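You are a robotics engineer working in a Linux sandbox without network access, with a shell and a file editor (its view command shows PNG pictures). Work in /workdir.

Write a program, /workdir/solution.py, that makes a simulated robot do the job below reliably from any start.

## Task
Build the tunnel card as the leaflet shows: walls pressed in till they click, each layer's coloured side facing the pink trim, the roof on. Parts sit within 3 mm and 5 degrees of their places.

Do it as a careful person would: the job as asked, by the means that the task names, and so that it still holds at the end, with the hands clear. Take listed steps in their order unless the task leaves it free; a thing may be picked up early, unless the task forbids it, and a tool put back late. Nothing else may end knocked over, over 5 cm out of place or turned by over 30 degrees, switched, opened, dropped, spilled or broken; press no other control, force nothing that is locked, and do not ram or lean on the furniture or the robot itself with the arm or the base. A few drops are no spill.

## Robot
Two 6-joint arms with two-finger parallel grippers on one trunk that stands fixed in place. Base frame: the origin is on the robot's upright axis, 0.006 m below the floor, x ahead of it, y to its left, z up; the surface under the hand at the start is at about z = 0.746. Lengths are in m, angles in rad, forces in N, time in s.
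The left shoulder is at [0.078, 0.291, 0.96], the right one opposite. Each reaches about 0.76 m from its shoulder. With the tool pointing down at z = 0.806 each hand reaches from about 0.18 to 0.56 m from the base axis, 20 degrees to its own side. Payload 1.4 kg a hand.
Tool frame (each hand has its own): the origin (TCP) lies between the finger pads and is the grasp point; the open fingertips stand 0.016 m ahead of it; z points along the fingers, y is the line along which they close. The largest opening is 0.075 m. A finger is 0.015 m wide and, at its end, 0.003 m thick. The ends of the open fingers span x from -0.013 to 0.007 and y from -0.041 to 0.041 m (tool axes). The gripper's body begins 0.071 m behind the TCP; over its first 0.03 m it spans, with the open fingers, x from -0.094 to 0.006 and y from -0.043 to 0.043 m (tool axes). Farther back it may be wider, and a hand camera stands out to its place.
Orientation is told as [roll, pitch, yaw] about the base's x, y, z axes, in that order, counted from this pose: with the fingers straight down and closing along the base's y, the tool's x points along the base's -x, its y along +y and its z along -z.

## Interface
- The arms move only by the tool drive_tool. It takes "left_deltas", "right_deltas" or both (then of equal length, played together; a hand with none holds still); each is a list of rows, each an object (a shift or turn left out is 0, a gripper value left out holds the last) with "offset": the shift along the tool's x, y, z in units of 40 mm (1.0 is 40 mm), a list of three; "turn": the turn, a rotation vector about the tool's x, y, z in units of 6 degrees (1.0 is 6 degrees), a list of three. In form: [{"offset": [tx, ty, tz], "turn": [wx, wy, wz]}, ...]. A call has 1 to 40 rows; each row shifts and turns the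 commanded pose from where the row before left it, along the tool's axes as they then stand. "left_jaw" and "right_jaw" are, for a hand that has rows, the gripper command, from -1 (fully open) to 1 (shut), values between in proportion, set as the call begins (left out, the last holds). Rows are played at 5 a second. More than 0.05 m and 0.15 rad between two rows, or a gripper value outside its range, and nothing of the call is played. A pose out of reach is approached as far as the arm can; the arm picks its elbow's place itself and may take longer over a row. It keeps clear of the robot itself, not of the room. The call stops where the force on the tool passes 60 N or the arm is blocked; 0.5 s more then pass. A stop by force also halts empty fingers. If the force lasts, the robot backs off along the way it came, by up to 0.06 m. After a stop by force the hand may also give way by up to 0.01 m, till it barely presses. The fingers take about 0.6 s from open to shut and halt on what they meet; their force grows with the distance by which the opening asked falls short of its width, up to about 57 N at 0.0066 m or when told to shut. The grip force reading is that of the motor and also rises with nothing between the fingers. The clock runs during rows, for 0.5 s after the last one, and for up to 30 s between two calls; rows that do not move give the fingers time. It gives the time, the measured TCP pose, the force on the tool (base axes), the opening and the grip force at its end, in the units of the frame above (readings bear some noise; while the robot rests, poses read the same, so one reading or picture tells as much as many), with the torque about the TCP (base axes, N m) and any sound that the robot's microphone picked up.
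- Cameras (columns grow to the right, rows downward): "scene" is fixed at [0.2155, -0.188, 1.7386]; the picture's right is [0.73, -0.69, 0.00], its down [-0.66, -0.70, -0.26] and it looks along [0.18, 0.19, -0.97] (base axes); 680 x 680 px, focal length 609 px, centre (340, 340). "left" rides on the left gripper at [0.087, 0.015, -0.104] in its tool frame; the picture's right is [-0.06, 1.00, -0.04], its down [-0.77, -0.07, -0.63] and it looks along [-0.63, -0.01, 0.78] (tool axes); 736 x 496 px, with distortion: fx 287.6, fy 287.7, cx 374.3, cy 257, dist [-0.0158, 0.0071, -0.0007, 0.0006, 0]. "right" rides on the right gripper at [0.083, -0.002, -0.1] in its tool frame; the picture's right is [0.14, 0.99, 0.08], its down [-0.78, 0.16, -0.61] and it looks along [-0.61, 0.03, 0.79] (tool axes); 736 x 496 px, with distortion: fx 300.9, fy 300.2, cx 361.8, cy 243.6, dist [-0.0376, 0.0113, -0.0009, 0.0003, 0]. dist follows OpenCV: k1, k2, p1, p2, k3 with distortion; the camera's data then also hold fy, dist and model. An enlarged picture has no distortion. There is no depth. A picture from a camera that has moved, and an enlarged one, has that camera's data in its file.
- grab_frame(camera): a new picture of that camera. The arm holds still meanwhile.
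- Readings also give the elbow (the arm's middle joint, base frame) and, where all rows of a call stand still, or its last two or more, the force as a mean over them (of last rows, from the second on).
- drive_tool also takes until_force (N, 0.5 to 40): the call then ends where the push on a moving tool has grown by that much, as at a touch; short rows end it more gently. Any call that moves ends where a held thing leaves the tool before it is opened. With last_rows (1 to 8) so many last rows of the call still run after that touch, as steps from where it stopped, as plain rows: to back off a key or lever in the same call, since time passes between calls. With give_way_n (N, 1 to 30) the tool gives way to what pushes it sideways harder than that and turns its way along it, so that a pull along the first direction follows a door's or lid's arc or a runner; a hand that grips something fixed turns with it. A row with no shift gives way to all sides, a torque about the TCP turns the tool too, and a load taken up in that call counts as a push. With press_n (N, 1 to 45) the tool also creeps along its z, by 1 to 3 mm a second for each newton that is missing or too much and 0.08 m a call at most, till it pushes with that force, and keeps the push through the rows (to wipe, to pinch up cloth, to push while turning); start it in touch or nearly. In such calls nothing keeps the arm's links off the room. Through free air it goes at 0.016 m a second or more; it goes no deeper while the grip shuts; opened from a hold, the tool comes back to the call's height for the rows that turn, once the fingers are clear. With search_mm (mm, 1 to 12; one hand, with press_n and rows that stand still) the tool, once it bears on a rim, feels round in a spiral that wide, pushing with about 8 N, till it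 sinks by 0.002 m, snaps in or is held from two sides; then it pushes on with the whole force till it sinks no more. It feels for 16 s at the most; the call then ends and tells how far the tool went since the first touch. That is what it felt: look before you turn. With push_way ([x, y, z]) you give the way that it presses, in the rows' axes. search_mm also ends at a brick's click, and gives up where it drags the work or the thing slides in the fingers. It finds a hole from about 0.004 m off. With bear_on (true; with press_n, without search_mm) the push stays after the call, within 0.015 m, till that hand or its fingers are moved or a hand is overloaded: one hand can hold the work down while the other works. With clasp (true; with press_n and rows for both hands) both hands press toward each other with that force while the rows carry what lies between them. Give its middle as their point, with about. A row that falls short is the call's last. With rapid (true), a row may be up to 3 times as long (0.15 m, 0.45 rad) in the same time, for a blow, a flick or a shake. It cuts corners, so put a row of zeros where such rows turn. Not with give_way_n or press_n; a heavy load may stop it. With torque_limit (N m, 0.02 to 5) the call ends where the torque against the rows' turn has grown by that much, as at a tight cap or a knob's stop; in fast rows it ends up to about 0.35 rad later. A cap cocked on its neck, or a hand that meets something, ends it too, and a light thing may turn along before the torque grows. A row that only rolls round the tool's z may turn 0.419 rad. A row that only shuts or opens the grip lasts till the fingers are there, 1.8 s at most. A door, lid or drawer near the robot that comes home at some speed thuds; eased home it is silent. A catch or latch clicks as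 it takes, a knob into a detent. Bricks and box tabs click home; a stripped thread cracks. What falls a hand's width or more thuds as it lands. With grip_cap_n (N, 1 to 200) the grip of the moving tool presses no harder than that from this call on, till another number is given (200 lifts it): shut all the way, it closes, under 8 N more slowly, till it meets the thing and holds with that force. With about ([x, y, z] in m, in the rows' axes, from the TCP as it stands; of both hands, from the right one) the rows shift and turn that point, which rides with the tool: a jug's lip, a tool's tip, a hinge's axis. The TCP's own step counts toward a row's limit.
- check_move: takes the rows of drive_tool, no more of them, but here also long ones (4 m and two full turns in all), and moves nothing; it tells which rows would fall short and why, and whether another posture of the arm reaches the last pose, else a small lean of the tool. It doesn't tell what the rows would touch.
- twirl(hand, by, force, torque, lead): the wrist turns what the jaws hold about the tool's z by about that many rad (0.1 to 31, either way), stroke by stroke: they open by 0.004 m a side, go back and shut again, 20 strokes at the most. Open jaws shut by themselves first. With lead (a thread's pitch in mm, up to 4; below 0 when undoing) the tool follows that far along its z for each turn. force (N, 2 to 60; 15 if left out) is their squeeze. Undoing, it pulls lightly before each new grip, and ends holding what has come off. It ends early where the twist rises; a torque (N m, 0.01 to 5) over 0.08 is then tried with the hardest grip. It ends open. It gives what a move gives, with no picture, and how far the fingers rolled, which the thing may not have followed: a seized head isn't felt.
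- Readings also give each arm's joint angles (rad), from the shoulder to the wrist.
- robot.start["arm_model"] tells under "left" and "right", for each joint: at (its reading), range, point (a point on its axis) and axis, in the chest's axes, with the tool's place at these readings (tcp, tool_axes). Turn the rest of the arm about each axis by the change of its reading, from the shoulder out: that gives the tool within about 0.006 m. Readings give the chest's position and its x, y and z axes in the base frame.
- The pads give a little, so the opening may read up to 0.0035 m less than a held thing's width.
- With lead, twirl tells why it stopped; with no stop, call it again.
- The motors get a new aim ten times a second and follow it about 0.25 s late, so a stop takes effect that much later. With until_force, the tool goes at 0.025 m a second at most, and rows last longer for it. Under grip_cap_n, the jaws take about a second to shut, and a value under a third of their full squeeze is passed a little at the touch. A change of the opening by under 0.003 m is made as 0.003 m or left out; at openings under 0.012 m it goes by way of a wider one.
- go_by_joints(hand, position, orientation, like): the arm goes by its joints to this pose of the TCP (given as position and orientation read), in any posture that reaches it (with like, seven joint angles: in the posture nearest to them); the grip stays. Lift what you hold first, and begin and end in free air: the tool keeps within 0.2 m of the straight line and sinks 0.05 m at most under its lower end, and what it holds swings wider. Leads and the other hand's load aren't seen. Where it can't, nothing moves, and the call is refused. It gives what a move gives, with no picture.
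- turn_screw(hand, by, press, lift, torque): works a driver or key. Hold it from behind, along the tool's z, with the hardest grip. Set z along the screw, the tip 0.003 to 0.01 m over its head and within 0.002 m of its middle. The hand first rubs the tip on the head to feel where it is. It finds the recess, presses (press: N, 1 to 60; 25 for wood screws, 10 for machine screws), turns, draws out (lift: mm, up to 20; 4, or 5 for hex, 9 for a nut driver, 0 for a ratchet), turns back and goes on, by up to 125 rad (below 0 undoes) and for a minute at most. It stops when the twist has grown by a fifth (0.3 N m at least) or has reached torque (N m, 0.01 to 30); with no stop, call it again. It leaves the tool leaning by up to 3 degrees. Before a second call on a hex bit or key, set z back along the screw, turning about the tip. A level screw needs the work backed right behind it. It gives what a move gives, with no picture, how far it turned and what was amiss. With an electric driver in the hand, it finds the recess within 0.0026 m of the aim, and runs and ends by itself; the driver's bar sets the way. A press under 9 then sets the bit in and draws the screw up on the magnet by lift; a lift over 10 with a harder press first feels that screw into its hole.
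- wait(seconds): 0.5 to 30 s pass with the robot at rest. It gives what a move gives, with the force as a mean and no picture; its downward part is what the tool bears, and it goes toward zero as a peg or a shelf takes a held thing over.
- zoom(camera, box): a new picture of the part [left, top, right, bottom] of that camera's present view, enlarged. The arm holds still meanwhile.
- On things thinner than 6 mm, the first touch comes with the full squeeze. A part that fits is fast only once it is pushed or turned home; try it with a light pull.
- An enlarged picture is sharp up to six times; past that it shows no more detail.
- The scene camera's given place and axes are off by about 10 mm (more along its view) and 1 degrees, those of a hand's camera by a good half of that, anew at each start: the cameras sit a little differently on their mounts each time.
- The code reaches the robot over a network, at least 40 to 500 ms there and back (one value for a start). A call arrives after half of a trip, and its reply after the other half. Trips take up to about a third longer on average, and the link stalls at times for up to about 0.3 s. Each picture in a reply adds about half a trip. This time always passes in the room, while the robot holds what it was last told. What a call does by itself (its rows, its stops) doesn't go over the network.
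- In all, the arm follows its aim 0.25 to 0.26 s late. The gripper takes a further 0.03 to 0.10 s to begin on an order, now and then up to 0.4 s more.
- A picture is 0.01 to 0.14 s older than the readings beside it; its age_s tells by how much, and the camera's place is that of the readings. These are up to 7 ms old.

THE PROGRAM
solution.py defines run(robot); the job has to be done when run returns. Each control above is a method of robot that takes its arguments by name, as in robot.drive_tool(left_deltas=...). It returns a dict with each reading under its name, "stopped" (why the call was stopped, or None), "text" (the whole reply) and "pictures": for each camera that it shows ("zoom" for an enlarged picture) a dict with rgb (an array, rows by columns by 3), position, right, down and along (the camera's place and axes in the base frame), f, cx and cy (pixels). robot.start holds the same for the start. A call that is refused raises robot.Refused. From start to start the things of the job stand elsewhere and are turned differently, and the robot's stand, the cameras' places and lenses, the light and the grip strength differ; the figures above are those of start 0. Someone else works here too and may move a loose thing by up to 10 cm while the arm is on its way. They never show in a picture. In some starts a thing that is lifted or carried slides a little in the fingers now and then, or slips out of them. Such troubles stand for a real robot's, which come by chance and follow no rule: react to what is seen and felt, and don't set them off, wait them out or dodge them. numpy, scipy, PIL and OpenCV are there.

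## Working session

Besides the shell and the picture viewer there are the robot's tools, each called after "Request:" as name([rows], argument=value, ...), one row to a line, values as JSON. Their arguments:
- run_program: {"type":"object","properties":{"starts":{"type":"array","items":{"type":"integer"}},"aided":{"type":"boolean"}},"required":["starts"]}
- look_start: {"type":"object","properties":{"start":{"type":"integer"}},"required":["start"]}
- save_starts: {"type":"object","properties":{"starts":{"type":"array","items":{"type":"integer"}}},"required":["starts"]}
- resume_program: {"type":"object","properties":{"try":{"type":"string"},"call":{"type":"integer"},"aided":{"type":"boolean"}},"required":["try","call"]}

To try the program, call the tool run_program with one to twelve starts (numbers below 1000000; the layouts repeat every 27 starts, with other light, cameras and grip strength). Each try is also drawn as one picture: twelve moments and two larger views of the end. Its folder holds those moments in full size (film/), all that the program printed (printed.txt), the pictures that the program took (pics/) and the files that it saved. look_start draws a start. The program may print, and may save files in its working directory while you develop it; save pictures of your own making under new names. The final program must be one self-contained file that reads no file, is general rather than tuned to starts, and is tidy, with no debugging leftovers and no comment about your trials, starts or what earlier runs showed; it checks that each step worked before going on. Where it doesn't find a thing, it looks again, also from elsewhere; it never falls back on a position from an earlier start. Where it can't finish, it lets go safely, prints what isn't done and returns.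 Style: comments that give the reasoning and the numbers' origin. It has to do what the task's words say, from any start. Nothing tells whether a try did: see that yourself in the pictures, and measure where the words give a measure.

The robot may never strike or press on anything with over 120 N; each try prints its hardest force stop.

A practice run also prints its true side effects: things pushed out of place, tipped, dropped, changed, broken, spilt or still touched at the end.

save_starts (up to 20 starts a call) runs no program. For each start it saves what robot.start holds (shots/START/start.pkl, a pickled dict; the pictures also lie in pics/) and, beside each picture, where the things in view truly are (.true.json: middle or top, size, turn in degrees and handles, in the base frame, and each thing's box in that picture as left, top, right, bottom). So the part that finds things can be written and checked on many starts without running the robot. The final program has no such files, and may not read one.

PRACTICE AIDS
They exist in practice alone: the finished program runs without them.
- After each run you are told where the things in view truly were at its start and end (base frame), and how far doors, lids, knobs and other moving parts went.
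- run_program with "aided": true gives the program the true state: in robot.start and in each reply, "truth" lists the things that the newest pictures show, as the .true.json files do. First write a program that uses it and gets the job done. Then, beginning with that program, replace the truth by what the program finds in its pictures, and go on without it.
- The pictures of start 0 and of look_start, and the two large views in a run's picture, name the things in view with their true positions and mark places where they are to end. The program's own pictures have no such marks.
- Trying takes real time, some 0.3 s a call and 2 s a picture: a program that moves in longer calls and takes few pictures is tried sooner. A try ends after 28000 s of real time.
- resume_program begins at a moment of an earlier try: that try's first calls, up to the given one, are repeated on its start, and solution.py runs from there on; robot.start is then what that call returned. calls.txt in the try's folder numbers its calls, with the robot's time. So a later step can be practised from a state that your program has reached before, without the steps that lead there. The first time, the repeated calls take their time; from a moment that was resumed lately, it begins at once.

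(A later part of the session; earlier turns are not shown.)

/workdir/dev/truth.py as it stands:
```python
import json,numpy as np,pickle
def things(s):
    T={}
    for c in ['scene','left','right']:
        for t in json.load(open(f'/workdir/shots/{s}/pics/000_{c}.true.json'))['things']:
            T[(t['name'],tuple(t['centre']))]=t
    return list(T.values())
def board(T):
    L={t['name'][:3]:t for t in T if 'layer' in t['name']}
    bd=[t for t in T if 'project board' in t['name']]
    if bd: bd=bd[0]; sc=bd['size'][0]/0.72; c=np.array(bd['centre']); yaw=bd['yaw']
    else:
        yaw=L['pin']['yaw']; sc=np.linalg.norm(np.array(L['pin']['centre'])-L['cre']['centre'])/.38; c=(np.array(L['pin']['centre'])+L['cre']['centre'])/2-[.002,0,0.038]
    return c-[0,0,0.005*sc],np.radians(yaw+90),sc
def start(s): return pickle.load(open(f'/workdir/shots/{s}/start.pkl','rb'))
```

```bash
cd /workdir && cat src/h_plan.py && sed -n 1,230p src/i_job.py
```

```text
# ---------------------------------------------------------------------------------------------
# Choosing grasps. The board lies at the edge of the arms' reach, so the tool has to be tilted,
# and a part that one hand can take may have to be put in by the other.
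# ---------------------------------------------------------------------------------------------

# T: the tool in the part's axes. width: what lies between the fingers. cost: how much worse than
# an upright grasp at the middle it is; costs are added up over a plan.
Grasp = namedtuple("Grasp", "T width cost")
HALF_TURN = pose(turn=UP * np.pi)
LIFT = 28       # takes a part out of its stand, which is 18 high, even if the arm trails


def wall_grasps():
    return [Grasp(pose((x, 0, 86), pointing(tilt, 0)), 12, tilt / 10 - x / 8)
            for tilt in range(0, 66, 5) for x in (-2, -12)]


def layer_grasps():
    """By the band above the window, with the tool tilted within the layer's plane."""
    return [Grasp(pose((0, y * side, 81), pointing(tilt, -90 * side)), 3,
                  abs(tilt) / 20 + (y / 35) ** 2 + (tilt < 0) + (y * tilt < 0))
            for side in (1, -1) for tilt in range(-38, 75, 8) for y in range(-51, 52, 17)]


def roof_grasps():
    """Across its width; or, where that is out of reach, by an end, with a finger in the window."""
    across = [Grasp(pose((0, y * side, z), pointing(tilt, -90 * side)), 59,
                    abs(tilt) / 20 + (y / 40) ** 2 + (z - 11) / 2 + (tilt < 0))
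              for side in (1, -1) for tilt in range(-32, 57, 8) for y in range(-60, 61, 20)
              for z in (11, 13) if y * tilt >= 0]
    ends = [Grasp(pose((-tilt / 3, y, z), pointing(tilt, 0)), 25, 5 + tilt / 20 + (z - 11) / 2)
            for y in (-62.5, 62.5) for tilt in range(0, 49, 8) for z in (13, 18)]
    return across + ends


def gape(grasp):
    """The opening with which to come at a part."""
    return min(grasp.width + 20, 75)


def effort(cell, arm, poses, opening, **others):
    """A cost that grows as reach or room get tight at any of these tool poses."""
    reach = min(arm.joints_for(T)[1] for T in poses)
    if reach < 3:
        return np.inf
    room = min(cell.clearance(arm, T, opening, **others) for T in poses)
    return 40 / reach + 8 / room if room > 1.2 else np.inf


def approach(T):
    """From where the hand comes to a grasp: half from above, half along its fingers."""
    return shifted(T, 30 * (UP - T[:3, 2]))


def ways_to_take(cell, part):
    """Cost, arm, grasp and the part's pose for each way to take the part."""
    ways = []
    for arm, grasp, turn in product(cell.arms, part.grasps, part.turns):
        T = part.T @ turn @ grasp.T
        cost = effort(cell, arm, [T, shifted(T, LIFT * UP), approach(T)], gape(grasp))
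        ways.append((cost, arm, grasp, part.T @ turn))
    return [way for way in ways if way[0] < np.inf]


def effort_to_put(cell, arm, part, grasp):
    """From above its opening down to its seat or, for a layer, to where it may jam."""
    poses = [shifted(cell.seat(part), height * UP) @ grasp.T
             for height in (part.rim + 16, max(part.rim - 45, 0))]
    return effort(cell, arm, poses, grasp.width + 8, ignore=[part]) + grasp.cost


def meeting_place(cell, part, giver, given, taker, grasp):
    """A pose of the part, in free air, at which one hand can take it from the other."""
    beside = giver.hand(given.T, given.width + 12)
    centres, radii = taker.hand(grasp.T, gape(grasp))
    if (cdist(centres, beside[0]) - beside[1] - radii[:, None]).min() < 8:
        return None
    places = []
    for step in cell.random.normal((-70, 0, 150, 0, -0.2, 0), (60, 70, 25, .2, .25, .25), (150, 6)):
        P = pose(step[:3], step[3:])
        reach = min(arm.joints_for(T)[1] for arm, g in ((giver, given), (taker, grasp))
                    for T in (P @ g.T, approach(P @ g.T)))
        places.append((min(reach, 40) - 20 * np.linalg.norm(step[3:]), P))
    for merit, P in sorted(places, key=lambda place: -place[0])[:30]:
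        if merit > 5 and min(cell.clearance(arm, P @ g.T, gape(g), grip=(part, inverse(g.T)))
                             for arm, g in ((giver, given), (taker, grasp))) > 25:
            return P
    return None


def plan(cell, part):
    """The least cost, that way to take the part, and a handover (pose, new grasp) if needed."""
    takes = ways_to_take(cell, part)
    plans = [(way[0] + effort_to_put(cell, way[1], part, way[2]), way, None) for way in takes]
    if min([cost for cost, _, _ in plans], default=np.inf) > 14:
        puts = [(effort_to_put(cell, arm, part, grasp), arm, grasp)
                for arm, grasp in product(cell.arms, part.grasps)]
        plans += [(way[0] + way[2].cost / 2 + cost + 6, way, grasp)
                  for way in takes for cost, arm, grasp in puts if arm is not way[1]]
    # After a setback, chance has a say, so that the same thing is not tried over and over.
    plans.sort(key=lambda entry: entry[0] + part.setbacks * cell.random.normal())
    for cost, way, grasp in plans:
        if cost == np.inf:
            break
        arm = way[1]
        place = None if grasp is None else meeting_place(cell, part, arm, way[2], cell.other(arm), grasp)
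        if grasp is None or place is not None:
            LOG('plan', part.name, cost, arm.name, GR(way[2].T), *(('HAND', GR(grasp.T), SIX(place)) if grasp else ()))  # DEV
            return cost, way[1:], grasp and (place, grasp)
    return np.inf, None, None


# ---------------------------------------------------------------------------------------------
# Handling the parts
# ---------------------------------------------------------------------------------------------

def hold(arm, part, grasp):
    """Note that the fingers have shut on the part, which squares it between them."""
    slip = step_between(part.T @ grasp.T, arm.tool()) * [1, 0, 1, 0, 1, 0]
    arm.held, arm.grasp, arm.grip = part, grasp, inverse(stepped(grasp.T, slip))
    part.T, part.arm = arm.tool() @ arm.grip, arm


def gripping(arm):
    """The pads give, so the opening reads up to a millimetre or two less than the part is wide."""
    width = arm.grasp.width * arm.cell.scale
    return max(width - 3.5, 0.9) < arm.opening() < width + 2


def check_hold(arm):
    if not gripping(arm):
        raise Trouble(f"the {arm.held.name} is not in the fingers")


def close_in(arm, T):
    """From the approach, bring the open fingers round a thing and shut them."""
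    arm.move(shifted(T, 0.6 * (approach(T) - T)[:3, 3]), T, pace=8)
    arm.settle(T)
    if abs(step_between(T, arm.tool())[1]) > 3 or arm.pushed():
        arm.move(approach(T), pace=8)
        raise Trouble(f"the {arm.name} hand does not get to its grasp")
    arm.set_jaws(0)
    LOG('closed', arm.opening(), SIX(inverse(T) @ arm.tool()))  # DEV


def take(cell, part, arm, grasp, P):
    """Take the part, which lies at P, and lift it clear of its stand."""
    part.T = P
    cell.travel(arm, approach(P @ grasp.T), gape(grasp))
    if not still_there(cell, part, [cell.glance(arm)]):
        raise Trouble(f"the {part.name} has been moved")
    T = part.T @ grasp.T
    close_in(arm, T)
    hold(arm, part, grasp)
    arm.move(shifted(T, LIFT * UP), pace=6)
    # The board is loose, and would be dragged along by a part that has jammed in it.
    if (arm.tool() - T)[2, 3] < LIFT / 2 and cell.state[arm.name + "_force"][2] < -5:
        arm.move(T, pace=6)
        let_go(arm)
        raise Trouble(f"the {part.name} sticks in its stand")
    check_hold(arm)


def draw_nearer(cell, arm):
    """Draw the arm's end of the board nearer by the empty stand of its wall. With 40 mm there,
    no corner of the board goes as far as 5 cm."""
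    x, y = WALL_STANDS[cell.arms.index(arm)]
    T = min((pose((x - 13.5, y, 21), pointing(tilt, 0)) for tilt in range(0, 50, 10)),
            key=lambda T: effort(cell, arm, [T, approach(T)], 53) + T[2, 2] * 5)
    park(cell, cell.other(arm))
    cell.travel(arm, approach(T), 53)
    cell.glance(arm)
    close_in(arm, T)
    cell.drawn = True
    # The wrist gives by centimetres before the board slides, so the pull grows bit by bit.
    for _ in range(15):
        step = step_between(arm.tool(), shifted(T, (-40, 0, 0)))
        if (T - arm.tool())[0, 3] < 36:
            arm.move(stepped(arm.tool(), step * min(12 / np.linalg.norm(step), 1)), pace=5, nudge=True)
            LOG('  draw', SIX(inverse(T) @ arm.tool()), cell.state[arm.name + '_force'], arm.opening())  # DEV
    arm.move(arm.tool(), pace=5)
    arm.set_jaws(53)
    # Till it is seen again, the board is taken to have turned about its other end.
    pivot, turn = pose((0, -y, 0)), UP * (arm.tool() - T)[0, 3] / (2 * y)
    arm.move(shifted(arm.tool(), 30 * UP), shifted(arm.tool(), 60 * UP), pace=8)
    cell.stand = turned(pivot, turn) @ inverse(pivot) @ cell.stand
    look_around(cell)


def let_go(arm):
    """Open a little, draw the fingers off and open wide."""
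    arm.held = None
    arm.set_jaws(min(arm.grasp.width + 8, 75))
    arm.move(shifted(arm.tool(), 12 * UP), approach(arm.tool()), pace=8)


def watch(cell, arm, views):
    """Measure in pictures from both hands where the held part and the tunnel are."""
    part, pictures = arm.held, list(views.values())
    check_hold(arm)
    measure_tunnel(cell, pictures)
    # A held part stays flat against the pads, but it can slide and swivel between them.
    hold(arm, part, arm.grasp)
    for mm, degrees, searches in ((4, 2, 2), (7, 4, 5), (14, 10, 10)):
        part.expect(arm.tool() @ arm.grip, (mm, 0.5, mm), (0.5, degrees, 0.5), inverse(arm.grip))
        if locate(part, pictures, cell.bodies(), cell.random, 0.72, searches) > 0.66:
            break
    found = refine(cell, pictures, part)
    for each, view in views.items():
        cell.pin(each, view.T)
    if part.kind == "layer" and found < 0.88:
        found, part.T = best([(found - 0.08, part.T), find_foot(cell, arm, pictures)])
    LOG('watch', part.name, found, SIX(inverse(mouth(cell, part)) @ part.T), 'slid', SIX(inverse(arm.tool() @ arm.grip) @ part.T), 'base', SIX(cell.base.T)[[0, 1, 5]])  # DEV
    SNAP('watch ' + part.name, pictures, cell.bodies())  # DEV
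    return found > 0.58


def find_foot(cell, arm, views):
    """A layer that has buckled stays bent by some degrees, each side by itself. Then its pose is
    taken from the corners of its foot, beginning with the one that both cameras see."""
    flat = arm.tool() @ arm.grip
    others = [body for body in cell.bodies() if body is not arm.held]
    near = 1 if carry(inverse(flat), arm.camera()[:3, 3])[1] > 0 else -1
    shift, tips, shares = np.zeros(3), {}, []
    for side, mm in ((near, (4, 1, 1.5)), (-near, (4, 0.3, 1))):
        corner = Body(flat, corner_shape(side), "corner")
        corner.expect(flat @ pose(shift + (0, side * LAYER_WIDTH / 2, 0)), mm, (0.5, 4, 3))
        shares.append(locate(corner, views, others + [corner], cell.random, 0.82, 8))
        shift = step_between(corner.expected, corner.T)[:3] * [0, 1, 1]
        tips[side] = carry(inverse(flat), corner.T[:3, 3])
    turn = np.cross((0, 1, 0), unit(tips[1] - tips[-1]))
    return min(shares), flat @ pose((tips[1] + tips[-1]) / 2, turn)


def close_ups(cell, part):
    """Enlarged pictures of the part and what is under it, from hands that have moved
    little since they last saw the board."""
    zone = carry(part.T, np.r_[part.shape.hull, part.shape.hull - 22 * UP])
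    views = {arm: cell.photograph(arm.name, arm.camera(), zone) for arm in cell.arms}
    for arm, view in views.items():
        view.expect(view.T, 0.7, 0.25)
        fit([view], cell.bodies(), [cell.board, cell.base, *cell.built()[:2]], [view])
        cell.pin(arm, view.T)
    return views


def remeasure_grip(cell, arm, glances=None):
    if not (glances and watch(cell, arm, glances) or watch(cell, arm, close_ups(cell, arm.held))):
        raise Trouble(f"the {arm.held.name} is not to be seen in the fingers")
    arm.grip = inverse(arm.tool()) @ arm.held.T


def hand_over(cell, giver, place, grasp):
    part, taker = giver.held, cell.other(giver)
    cell.travel(giver, place @ inverse(giver.grip))
    view = look_from(cell, taker, carry(place, 50 * UP), 300, 35, -55 * taker.side)
    remeasure_grip(cell, giver, {taker: view, giver: cell.glance(giver)})
    T = part.T @ grasp.T
    cell.travel(taker, approach(T), gape(grasp))
    cell.glance(taker)
    close_in(taker, T)
    hold(taker, part, grasp)
    check_hold(taker)
    let_go(giver)
    check_hold(taker)
    park(cell, giver)
    return taker


def mouth(cell, part):
    """The pose at which the part's foot is just about to enter its slot, grooves or pockets."""
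    return shifted(cell.seat(part), part.rim * UP)


def steer(arm, goal, down, gain, pace=4):
    """Lower the held part, and take away a share of its error beside the goal's upright line.
    Gives its new step from the goal."""
    off = step_between(goal, arm.tool() @ arm.grip)
    off = np.r_[off[:2] * (1 - gain), off[2] - down, off[3:] * (1 - gain)]
    arm.move(stepped(goal, off) @ inverse(arm.grip), pace=pace, nudge=True)
    check_hold(arm)
    return step_between(goal, arm.held.T)


def foot_errors(part, off):
    """How far a small step takes each point of the part's foot."""
    return off[:3] + np.cross(off[3:], part.shape.hull[part.shape.hull[:, 2] == 0])


def entered(cell, part):
    """Whether all of the part's foot lies below the rim, and in the right opening."""
    errors = foot_errors(part, step_between(mouth(cell, part), part.T))
    return errors[:, 2].max() < -2 and np.abs(errors[:, :2]).max() < 3


def peck(arm, goal):
    """Lower the part in small steps, steering it over its opening. The joints stick and slip by
    about as much as the parts have play, so it may land on the rim. Then it lags behind or,
    if it is a layer, bows and skids aside, and the push is taken off it again."""
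    part, waited = arm.held, 0
    off = step_between(goal, part.T)
    aim = off[2]
    while off[2] > (-6 if part.kind == "layer" else -3.5):
        miss = (np.abs(foot_errors(part, off)).max(0)[:2] / part.play).max()
        wait = miss > 1 + max(off[2] - 2, 0) and off[2] > 0.8 and waited < 5
        down = 0 if wait else max(1.6, off[2] - 4)
        off = steer(arm, goal, down, 0.7 if off[2] > 0.3 else 0.2)
        aim, waited = off[2] if off[2] > 1.2 else aim - down, waited + wait
        LOG('  peck', round(aim, 1), off / [1, 1, 1, DEG, DEG, DEG], arm.cell.state[arm.name + '_force'])  # DEV
        if (aim < -3 and off[2] - aim > 3.5) or (off[2] < 0 and abs(off[0]) > 2.3) \
                or arm.cell.state[arm.name + "_force"][2] > 9:
            return arm.move(shifted(goal, (off[2] + 1) * UP) @ inverse(arm.grip), pace=4)


def thread(cell, arm):
    """Bring the held part over its place and start it in. After a miss it is lifted off again:
    rubbing it about on the rim would only drag the loose base along."""
    part, observer = arm.held, cell.other(arm)

    def over(height):
        return shifted(mouth(cell, part), height * UP) @ inverse(arm.grip)

    for _ in range(3):
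        height = next((h for h in (28, 22) if arm.joints_for(over(h))[1] > 3), 16)
        cell.travel(arm, over(height))
        check_hold(arm)
        target = mouth(cell, part)[:3, 3] * [1, 1, 0.8] + 15 * UP
        view = look_from(cell, observer, target, 280, 35, 55 * arm.side)
        remeasure_grip(cell, arm, {observer: view, arm: cell.glance(arm)})
        if np.linalg.norm(step_between(mouth(cell, part), part.T)[:2]) < 15:
            break
        park(cell, observer)
    for attempt in range(12):
        arm.move(over(7), pace=5)
        remeasure_grip(cell, arm)
        # If the pictures mislead by a few tenths, aiming a little beside the mark makes up for it.
        scatter = cell.random.normal(size=6) * min(attempt, 6) * [0.08, 0.08, 0, 0, 0, 0.001]
        peck(arm, stepped(mouth(cell, part), scatter))
        if entered(cell, part) and watch(cell, arm, close_ups(cell, part)) and entered(cell, part):
            LOG('IN', part.name, attempt)  # DEV
```

```bash
cd /workdir && sed -n 230,440p src/i_job.py; cat build.py; cat dev/fake.py
```

```text
            LOG('IN', part.name, attempt)  # DEV
            return
        arm.move(shifted(arm.tool(), 8 * UP), pace=5, nudge=True)
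    raise Trouble(f"the {part.name} did not go in")


def press(cell, arm, part, T):
    """With the tool stopped at T, push ever harder: a wall till it clicks (push fits take 38 N at
    most), a layer lightly. If the fingers slide or the part gives way, that is the end of it."""
    force, clicks, strayed = 0, cell.clicks, 0
    while cell.clicks == clicks and force < (45 if part.kind == "wall" else 6) and strayed < 12:
        force += 3
        strayed = arm.bear_down(T, part.T[:3, 3] if arm.held else carry(T, 16 * UP),
                                (force - 1.5, force))
        LOG('  press', force, strayed, cell.state[arm.name + '_force'])  # DEV
    arm.bear_down(T, T[:3, 3], np.linspace(force, 0, 8)[1:])
    part.clicked |= cell.clicks > clicks
    LOG('PRESSED', part.name, force, strayed, cell.clicks - clicks)  # DEV


def push_on_top(cell, arm, part):
    """Press a part that the fingers can't hold well enough with their shut tips."""
    T = part.T @ arm.grasp.T
    while cell.clearance(arm, T, 0) < 0:
        T = shifted(T, UP)
    cell.travel(arm, shifted(T, 12 * UP), 0)
    arm.settle(shifted(T, 3 * UP))
    press(cell, arm, part, shifted(T, (cell.seat(part) - part.T)[2, 3] * UP))
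    arm.move(shifted(T, 12 * UP), approach(T), pace=8)


def loosen(cell, arm, part, guide):
    """A layer that has caught and cocked jams like a drawer, and pushing only buckles it. So it is
    taken again, raised a little and set straight; then let go, or first guided past that spot."""
    T = part.T @ arm.grasp.T
    cell.travel(arm, approach(T), gape(arm.grasp))
    close_in(arm, T)
    hold(arm, part, arm.grasp)
    if gripping(arm):
        height = min(step_between(cell.seat(part), part.T)[2], part.rim - 12)
        goal = stepped(shifted(cell.seat(part), height * UP),
                       cell.random.normal(size=6) * [0.3, 0.5, 0, 0.003, 0, 0.003])
        arm.move(shifted(goal, 6 * UP) @ inverse(arm.grip), pace=3, nudge=True)
        steer(arm, goal, 0, 0.7)
        if guide:
            peck(arm, goal)
    LOG('LOOSEN', part.name, SIX(inverse(cell.seat(part)) @ part.T))  # DEV
    let_go(arm)


def find_top(cell, part, views):
    """Look for the middle of a layer's top edge at the height of its seat. The layer may be bowed
    by some 3 mm there; with its ends in the grooves, that takes it half as far from its place."""
    top, shares = Body(part.T, top_shape(), "top"), []
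    bodies = [body for body in cell.bodies() if body is not part] + [top]
    for x in (-3, -1.5, 0, 1.5, 3):
        top.expect(cell.seat(part) @ pose((x, 0, LAYER_HEIGHT)), (0.5, 0.01, 0.2), (0.1, 0.1, 2))
        shares.append(locate(top, views, bodies, cell.random))
        if shares[-1] == max(shares): DEV['bow'] = step_between(cell.seat(part), top.T)[0]  # DEV
    LOG('BOW', part.name, DEV['bow'], max(shares))  # DEV
    return max(shares)


def find_at_seat(cell, part):
    """Look for a part that was let go, at its seat and all along its way there."""
    glances = [cell.glance(arm) for arm in cell.arms]
    part.T = cell.seat(part)
    measure_tunnel(cell, glances)
    views = []
    for part.T in (cell.seat(part), mouth(cell, part)):
        views += close_ups(cell, part).values()
        results = []
        for height in range(0, part.rim + 4, 8):
            # The less of it is in, the more it can lean. At its seat, fewer of its edges stand out.
            part.expect(shifted(cell.seat(part), height * UP), (0.7, 0.7, 2.5), 0.7 + height / part.rim)
            found = locate(part, views, cell.bodies(), cell.random)
            results.append((found + 0.05 * (height == 0), part.T))
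        part.expect(best(results)[1], 1, 1)
        found = refine(cell, views, part)
        LOG('  scan', np.array([r[0] for r in results]))  # DEV
        if found > 0.78:
            break
    # A bowed layer matches a flat one badly, or one that stands a little too high.
    if part.kind == "layer" and (found < 0.55 or step_between(cell.seat(part), part.T)[2] < 8):
        if find_top(cell, part, views) > 0.72:
            found, part.T = 1, cell.seat(part)
    LOG('PLACED', part.name, found, SIX(inverse(cell.base.T @ part.place) @ part.T), 'base', SIX(cell.base.T)[[0, 1, 5]])  # DEV
    SNAP('placed ' + part.name, views, cell.bodies())  # DEV
    return found > 0.55


def send_home(cell, part):
    """See that a part that is started in has gone all the way, and help it if it has not."""
    for attempt in range(15):
        if not find_at_seat(cell, part) or not entered(cell, part):
            raise Trouble(f"the {part.name} is not in its place")
        arm, height = part.arm, step_between(cell.seat(part), part.T)[2]
        # Half the 3 mm that are allowed is aimed at, and a little more is settled for later.
        leeway = min(1.5 + 0.15 * attempt, 2.5)
        # A click may go unheard, but it also shows: before it, a wall stands 1.4 mm higher.
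        if height < (0.6 if part.kind == "wall" and not part.clicked else leeway):
            part.placed = True
            return
        elif part.kind == "roof":
            break
        elif part.kind == "layer" and \
                cell.clearance(arm, part.T @ arm.grasp.T, 23, ignore=[part]) > 1:
            loosen(cell, arm, part, guide=attempt % 3 > 0)
        else:
            push_on_top(cell, arm, part)
    raise Trouble(f"the {part.name} does not go home")


def install(cell, part):
    """Take the part from wherever it is now and build it in."""
    held = any(arm.held for arm in cell.arms)
    if not held and (part.kind == "roof" or not entered(cell, part)):
        cost, way, handover = plan(cell, part)
        # So high a cost means that the arm would be within 8 mm of its full stretch.
        if cost > 11 - part.setbacks and part.T[0, 3] > 50 and part.kind != "wall" and not cell.drawn:
            draw_nearer(cell, cell.arms[int(part.T[1, 3] < 0)])
            cost, way, handover = plan(cell, part)
        if way is None:
            raise Trouble(f"the {part.name} can't be taken where it is")
        park(cell, cell.other(way[0]))
        take(cell, part, *way)
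        if handover:
            hand_over(cell, part.arm, *handover)
    arm = part.arm
    if arm.held:
        thread(cell, arm)
        # A layer rubs and catches as long as the stiff hand holds it; let go, it slides down.
        if part.kind != "layer":
            press(cell, arm, part, shifted(cell.seat(part), UP) @ inverse(arm.grip))
        let_go(arm)
    send_home(cell, part)


def recover(cell, part):
    """After a mishap: get the hands clear and see where the part is now."""
    part.setbacks += 1
    for arm in cell.arms:
        if arm.held and (arm is not part.arm or not gripping(arm) or entered(cell, part)):
            let_go(arm)
    if any(arm.held for arm in cell.arms):
        part.arm.move(shifted(part.arm.tool(), 12 * UP), pace=6)
        return park(cell, cell.other(part.arm))
    cell.robot.grab_frame(camera="scene")  # DEV
    for arm in cell.arms:
        park(cell, arm)
    if np.linalg.norm(step_between(cell.seat(part), part.T)[:2]) < 20:
        for arm in cell.arms:
            look_from(cell, arm, carry(cell.base.T, 80 * UP), 300, 35, -55 * arm.side)
        if find_at_seat(cell, part):
            return
        for arm in cell.arms:
            park(cell, arm)
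    seek(cell, part)


def set_down(cell, arm):
    """Put the held part on the nearest free spot of the board."""
    part = arm.held
    spots = [shifted(levelled(part.T), (x, y, 4) - part.T[:3, 3] * [1, 1, 0])
             for x, y in product(range(-120, 121, 20), range(-280, 281, 20))]
    for spot in sorted(spots, key=lambda spot: np.linalg.norm((spot - part.T)[:3, 3])):
        T = spot @ inverse(arm.grip)
        if effort(cell, arm, [T], 75, grip=(part, arm.grip)) < 10:
            cell.travel(arm, T)
            arm.move(shifted(T, -4 * UP), pace=2)
            break
    let_go(arm)


def persist(cell, task, *arguments, remedy=None):
    """Do a task, five times at the most, with a remedy after each mishap. Tells whether it worked."""
    for attempt in range(5):
        try:
            if attempt and remedy:
                remedy(cell, *arguments)
            task(cell, *arguments)
            return True
        except (Trouble, cell.robot.Refused) as trouble:
            LOG('TROUBLE', trouble)  # DEV
            print(f"Setback: {trouble}.")
    return False


def build(cell):
    done = persist(cell, survey) and all(
        persist(cell, install, part, remedy=recover) for part in cell.parts if not part.placed)
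    for arm in sorted(cell.arms, key=lambda arm: arm.held is not None):
        if arm.held and not persist(cell, set_down, arm):
            persist(cell, lambda _: let_go(arm))
        persist(cell, park, arm)
    if done:
        print("The tunnel card is built.")
    else:
        print("Not built in:", ", ".join(part.name for part in cell.parts if not part.placed))


def run(robot):
    robot = Spy(robot)  # DEV
    cell = Cell(robot)
    DEV['cell'] = cell  # DEV
    try: return build(cell)  # DEV
    except Exception: LOG(traceback.format_exc()); return print(traceback.format_exc()[-200:])  # DEV
    build(cell)
import sys,re,glob
# build.py final | dev [extra files]
mode=sys.argv[1]; files=sorted(glob.glob('/workdir/src/*.py')); s=''
for f in files:
    s+=open(f).read()
    if f.endswith('a_base.py') and mode!='final': s+=open('/workdir/dev/log.py').read()
if mode=='final': s=''.join(l for l in s.splitlines(True) if not l.rstrip().endswith('# DEV'))
for f in sys.argv[2:]: s+='\n'+open(f).read()
open('/workdir/solution.py' if mode!='lib' else '/workdir/dev/lib.py','w').write(s); compile(s,'solution.py','exec')
# offline planning test with a kinematic robot and perfect knowledge
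import sys; sys.path.insert(0,'/workdir/dev')
from snap import *
from lib import *
import truth
class Fake:
    class Refused(Exception): pass
    def __init__(s,st):
        s.start=st; s.st={k:v for k,v in st.items() if k!='pictures'}; s.n=0; s.rows=0
    def drive_tool(s,**k):
        s.n+=1
        for h in ('left','right'):
            if h+'_deltas' not in k: continue
            T=pose(np.array(s.st[h+'_position'])*1000,Rotation.from_euler('xyz',s.st[h+'_orientation']).as_matrix()@TOOL_DOWN)
            for r in k[h+'_deltas']:
                o,w=np.array(r.get('offset',(0,0,0)))*40,np.array(r.get('turn',(0,0,0)))*6*DEG; s.rows+=1
                assert np.linalg.norm(o)<50 and np.linalg.norm(w)<.15,(o,w)
                T=stepped(T,np.r_[o,w])
            s.st[h+'_position']=T[:3,3]/1000; s.st[h+'_orientation']=Rotation.from_matrix(T[:3,:3]@TOOL_DOWN).as_euler('xyz')
            if h+'_jaw' in k: s.st[h+'_opening']=(1-k[h+'_jaw'])*.0375 or s.width/1000
        return dict(s.st,stopped=None,text='heard: snap')
def make(n,dx=0,dy=0):
    st=truth.start(n); T=truth.things(n); c,yaw,sc=truth.board(T); rb=Fake(st); cell=Cell(rb); cell.scale=sc; cell.stand=inverse(pose(c*1000+(dx,dy,0),UP*yaw))
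    cell.glance=lambda a,**k:type("V",(),dict(sure=True)); cell.calibrate_mount=lambda a:True
    def hunt(part,*a):
        for t in T:
            p=carry(inverse(pose(c*1000,UP*yaw)),np.array(t['centre'])*1000)/sc
            if part.kind in t['name'] and 'tunnel' in t['name']+'tunnel'*('grooved' in t['name']) and p[1]*part.T[1,3]>0:
                part.T=pose((p[0],p[1],part.T[2,3]),UP*((t['yaw']*DEG-yaw+np.pi)%np.pi-np.pi/2))
        return 1
    lib.hunt=hunt; return rb,cell
import collections
lib.still_there=lambda *a:True; lib.watch=lambda *a:1; lib.face_colour=lambda c,l,v:np.array(lib.LAYERS[[2,4,1,0,3][lib.LAYER_STANDS.index(tuple(l.T[:2,3]))]][2]); lib.close_ups=lambda *a:0; lib.find_at_seat=lambda c,p:(setattr(p,"T",c.seat(p)),1)[1]; lib.measure_tunnel=lambda *a:collections.defaultdict(lambda:1); lib.SNAP=lambda *a:None
_take=lib.take
def take(cell,part,arm,grasp,*a): cell.robot.width=grasp.width*cell.scale; return _take(cell,part,arm,grasp,*a)
lib.take=take
_ho=lib.hand_over
def ho(cell,giver,place,grasp): cell.robot.width=grasp.width*cell.scale; return _ho(cell,giver,place,grasp)
lib.hand_over=ho
_dn=lib.draw_nearer
def dn(cell,arm): cell.robot.width=31; return _dn(cell,arm)
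lib.draw_nearer=dn
if __name__=='__main__':
    for n in map(int,sys.argv[1:]):
        out=[]
        def LOG(*a):
            if a[0]=='TROUBLE': out.append(str(a)); raise ValueError
            if a[0]=='plan': out.append('%s %.0f %s%s%s%s'%(a[1][:3],a[2],a[3][0],a[4],'',' H'+a[6] if len(a)>5 else ''))
        lib.LOG=LOG; rb,cell=make(n); t=time.time()
        try: lib.build(cell)
        except Exception as e: out.append('FAIL '+repr(e)+' @'+' '.join(f.name for f in traceback.extract_tb(e.__traceback__)))
        print(n,'%.0fs'%(time.time()-t),rb.n,'; '.join(out).replace('to-90','L').replace('to90','R').replace(' to0','').replace(' to-0','').replace('(0 ','(').replace(' 81|',' ').replace(' 0 86|',' '),flush=True)
```

```bash
cd /workdir && python3 build.py lib && python3 build.py dev && cd dev && (OMP_NUM_THREADS=1 timeout 560 python3 fake.py $(seq 0 13) > /tmp/f1.txt 2>&1 & OMP_NUM_THREADS=1 timeout 560 python3 fake.py $(seq 14 26) > /tmp/f2.txt 2>&1; wait); cat /tmp/f1.txt /tmp/f2.txt | cut -c1-330
```

```text
The tunnel card is built.
0 11s 184 lef 4 l(-2 t20); rig 3 r(-2 t10); ora 5 r(0 t42 R); pur 12 r(-51 t58 R); pur 5 l(0 t50 L); tea 4 r(0 t42 R); pin 4 r(0 t26 R); cre 4 l(0 t42 L); roo 7 r(0 13|t32 R)
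The tunnel card is built.
1 10s 161 lef 3 l(-2 t5); rig 3 r(-2 t5); ora 4 r(0 t34 R); pur 4 l(0 t34 L); tea 4 l(0 t26 L); pin 4 r(0 t26 R); cre 4 l(0 t26 L); roo 6 r(0 13|t24 R)
The tunnel card is built.
2 10s 160 lef 4 l(-2 t10); rig 3 r(-2 t0); ora 4 r(0 t34 R); pur 5 l(0 t50 L); tea 4 r(0 t34 R); pin 4 r(0 t26 R); cre 4 l(0 t34 L); roo 6 r(-20 13|t8 R)
The tunnel card is built.
3 10s 160 lef 4 l(-2 t15); rig 3 r(-2 t5); ora 5 r(0 t22 L flip); pur 5 l(0 t50 L); tea 4 r(0 t34 R); pin 4 r(0 t26 R); cre 4 l(0 t42 L); roo 8 r(-20 13|t0 R)
The tunnel card is built.
4 11s 160 lef 3 l(-2 t5); rig 2 r(-2 t0); ora 3 r(0 t18 R); pur 5 l(0 t34 L); tea 4 r(0 t34 R); pin 3 r(0 t18 R); cre 4 l(0 t26 L); roo 6 r(-20 13|t0 R)
The tunnel card is built.
5 10s 160 lef 4 l(-2 t15); rig 3 r(-2 t0); ora 4 r(0 t18 R); pur 5 l(0 t50 L); tea 4 r(0 t26 R); pin 4 r(0 t18 R); cre 4 l(0 t42 L); roo 5 r(0 13|t0 R)
The tunnel card is built.
6 10s 160 lef 4 l(-2 t15); rig 3 r(-2 t5); ora 4 r(0 t34 R); pur 7 l(0 t50 L); tea 4 r(0 t42 R); pin 4 r(0 t26 R); cre 4 l(0 t42 L); roo 6 r(0 13|t40 R)
The tunnel card is built.
7 11s 160 lef 6 l(-2 t35); rig 2 r(-2 t0); ora 4 r(0 t18 R); pur 5 r(0 t50 R); tea 3 r(0 t18 R); pin 3 r(0 t10 R); cre 4 r(0 t26 R); roo 5 r(0 13|t0 R)
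The tunnel card is built.
8 9s 160 lef 6 l(-2 t40); rig 3 r(-2 t10); ora 5 r(0 t22 L flip); pur 9 r(-17 t66 R); tea 4 r(0 t42 R); pin 5 r(0 t26 R); cre 6 l(17 t58 L); roo 8 r(-60 11|t48 R)
The tunnel card is built.
9 9s 160 lef 4 l(-2 t15); rig 5 r(-2 t25); ora 5 l(0 t58 L); pur 7 l(0 t50 L); tea 5 l(0 t50 L); pin 6 r(0 t50 R); cre 5 l(0 t42 L); roo 8 r(-40 13|t40 R)
The tunnel card is built.
10 10s 160 lef 5 l(-2 t30); rig 3 r(-2 t5); ora 4 r(0 t14 L flip); pur 6 l(0 t58 L); tea 4 r(0 t34 R); pin 4 r(0 t18 R); cre 5 l(0 t50 L); roo 8 r(-20 13|t0 R)
The tunnel card is built.
11 12s 185 lef 3 l(-2 t10); rig 5 r(-2 t20); ora 5 l(0 t42 L); pur 7 l(0 t34 L); tea 4 l(0 t34 L); pin 5 r(0 t50 R); cre 4 l(0 t26 L); roo 16 r(-11 -62 18|t32); roo 8 r(-20 13|t24 R)
The tunnel card is built.
12 9s 160 lef 4 l(-2 t15); rig 3 r(-2 t5); ora 4 r(0 t34 R); pur 8 r(-17 t66 R); tea 4 r(0 t42 R); pin 4 r(0 t26 R); cre 5 l(0 t42 L); roo 6 r(0 13|t40 R)
The tunnel card is built.
13 11s 160 lef 5 l(-2 t20); rig 2 r(-2 t0); ora 3 r(0 t10 R); pur 5 r(0 t42 R); tea 3 r(0 t18 R); pin 3 r(0 t10 R); cre 4 r(-17 t18 R); roo 5 r(20 13|t0 R)
The tunnel card is built.
14 13s 185 lef 6 l(-2 t35); rig 4 r(-2 t15); ora 7 r(-17 t38 L flip); pur 7 l(0 t58 L); tea 5 r(0 t50 R); pin 5 r(0 t22 L flip); cre 5 l(0 t58 L); roo 9 r(-60 13|t0 L)
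The tunnel card is built.
15 10s 161 lef 4 l(-2 t15); rig 3 r(-2 t0); ora 4 r(0 t26 R); pur 4 l(0 t42 L); tea 4 r(0 t26 R); pin 3 r(0 t18 R); cre 4 l(0 t34 L); roo 7 r(-20 13|t0 R)
The tunnel card is built.
16 12s 185 lef 7 l(-2 t45); rig 4 r(-2 t15); ora 7 r(-17 t38 L flip); pur 13 r(-51 t66 R); tea 5 r(0 t50 R); pin 6 r(0 t22 L flip); cre 6 l(17 t66 L); roo 9 r(-20 13|t16 L flip)
The tunnel card is built.
17 10s 160 lef 3 l(-2 t0); rig 2 r(-2 t0); ora 3 r(0 t26 R); pur 4 l(0 t26 L); tea 4 l(0 t26 L); pin 3 r(0 t18 R); cre 3 l(0 t18 L); roo 6 r(-20 13|t0 R)
The tunnel card is built.
18 10s 184 lef 4 l(-2 t15); rig 6 r(-2 t35); ora 5 l(0 t58 L); pur 6 l(0 t42 L); tea 4 l(0 t42 L); pin 8 r(0 t66 R); cre 4 l(0 t34 L); roo 17 r(-13 -62 18|t40)
The tunnel card is built.
19 10s 161 lef 4 l(-2 t10); rig 3 r(-2 t5); ora 4 r(0 t34 R); pur 4 l(0 t42 L); tea 4 r(0 t34 R); pin 4 r(0 t18 R); cre 4 l(0 t34 L); roo 6 r(0 13|t24 R)
The tunnel card is built.
20 11s 184 lef 5 l(-2 t25); rig 4 r(-2 t10); ora 6 r(0 t30 L flip); pur 6 l(0 t58 L); tea 5 r(0 t50 R); pin 5 r(0 t22 L flip); cre 5 l(0 t50 L); roo 18 r(-13 -62 18|t40); roo 8 r(0 13|t24 R)
The tunnel card is built.
21 10s 161 lef 6 l(-2 t35); rig 3 r(-2 t5); ora 5 r(0 t14 L flip); pur 6 l(17 t58 L); tea 4 r(0 t26 R); pin 4 r(0 t18 R); cre 5 r(-17 t26 R); roo 6 r(0 13|t32 R)
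The tunnel card is built.
22 12s 184 lef 6 l(-2 t35); rig 3 r(-2 t5); ora 5 r(0 t22 L flip); pur 7 l(0 t66 L); tea 4 r(0 t34 R); pin 4 r(0 t26 R); cre 5 l(0 t58 L); roo 18 r(-13 -62 18|t40); roo 6 r(-20 13|t0 R)
The tunnel card is built.
23 10s 160 lef 3 l(-2 t0); rig 3 r(-2 t10); ora 4 l(0 t42 L); pur 4 l(0 t26 L); tea 4 l(0 t26 L); pin 4 r(0 t34 R); cre 3 l(0 t18 L); roo 7 r(0 11|t48 R)
The tunnel card is built.
24 10s 184 lef 5 l(-2 t25); rig 4 r(-2 t20); ora 6 r(0 t58 R); pur 10 l(-34 t58 L); tea 5 r(0 t50 R); pin 5 r(0 t42 R); cre 5 l(0 t50 L); roo 7 r(-40 11|t40 R)
The tunnel card is built.
25 10s 161 lef 4 l(-2 t10); rig 3 r(-2 t0); ora 4 r(0 t26 R); pur 5 l(0 t42 L); tea 4 r(0 t34 R); pin 4 r(0 t18 R); cre 4 l(0 t34 L); roo 6 r(-20 13|t16 R)
The tunnel card is built.
26 9s 160 lef 4 l(-2 t10); rig 6 r(-2 t30); ora 5 l(0 t50 L); pur 7 l(0 t42 L); tea 5 l(0 t34 L); pin 6 r(0 t66 R); cre 4 l(0 t34 L); roo 9 r(-40 11|t48 R)
```

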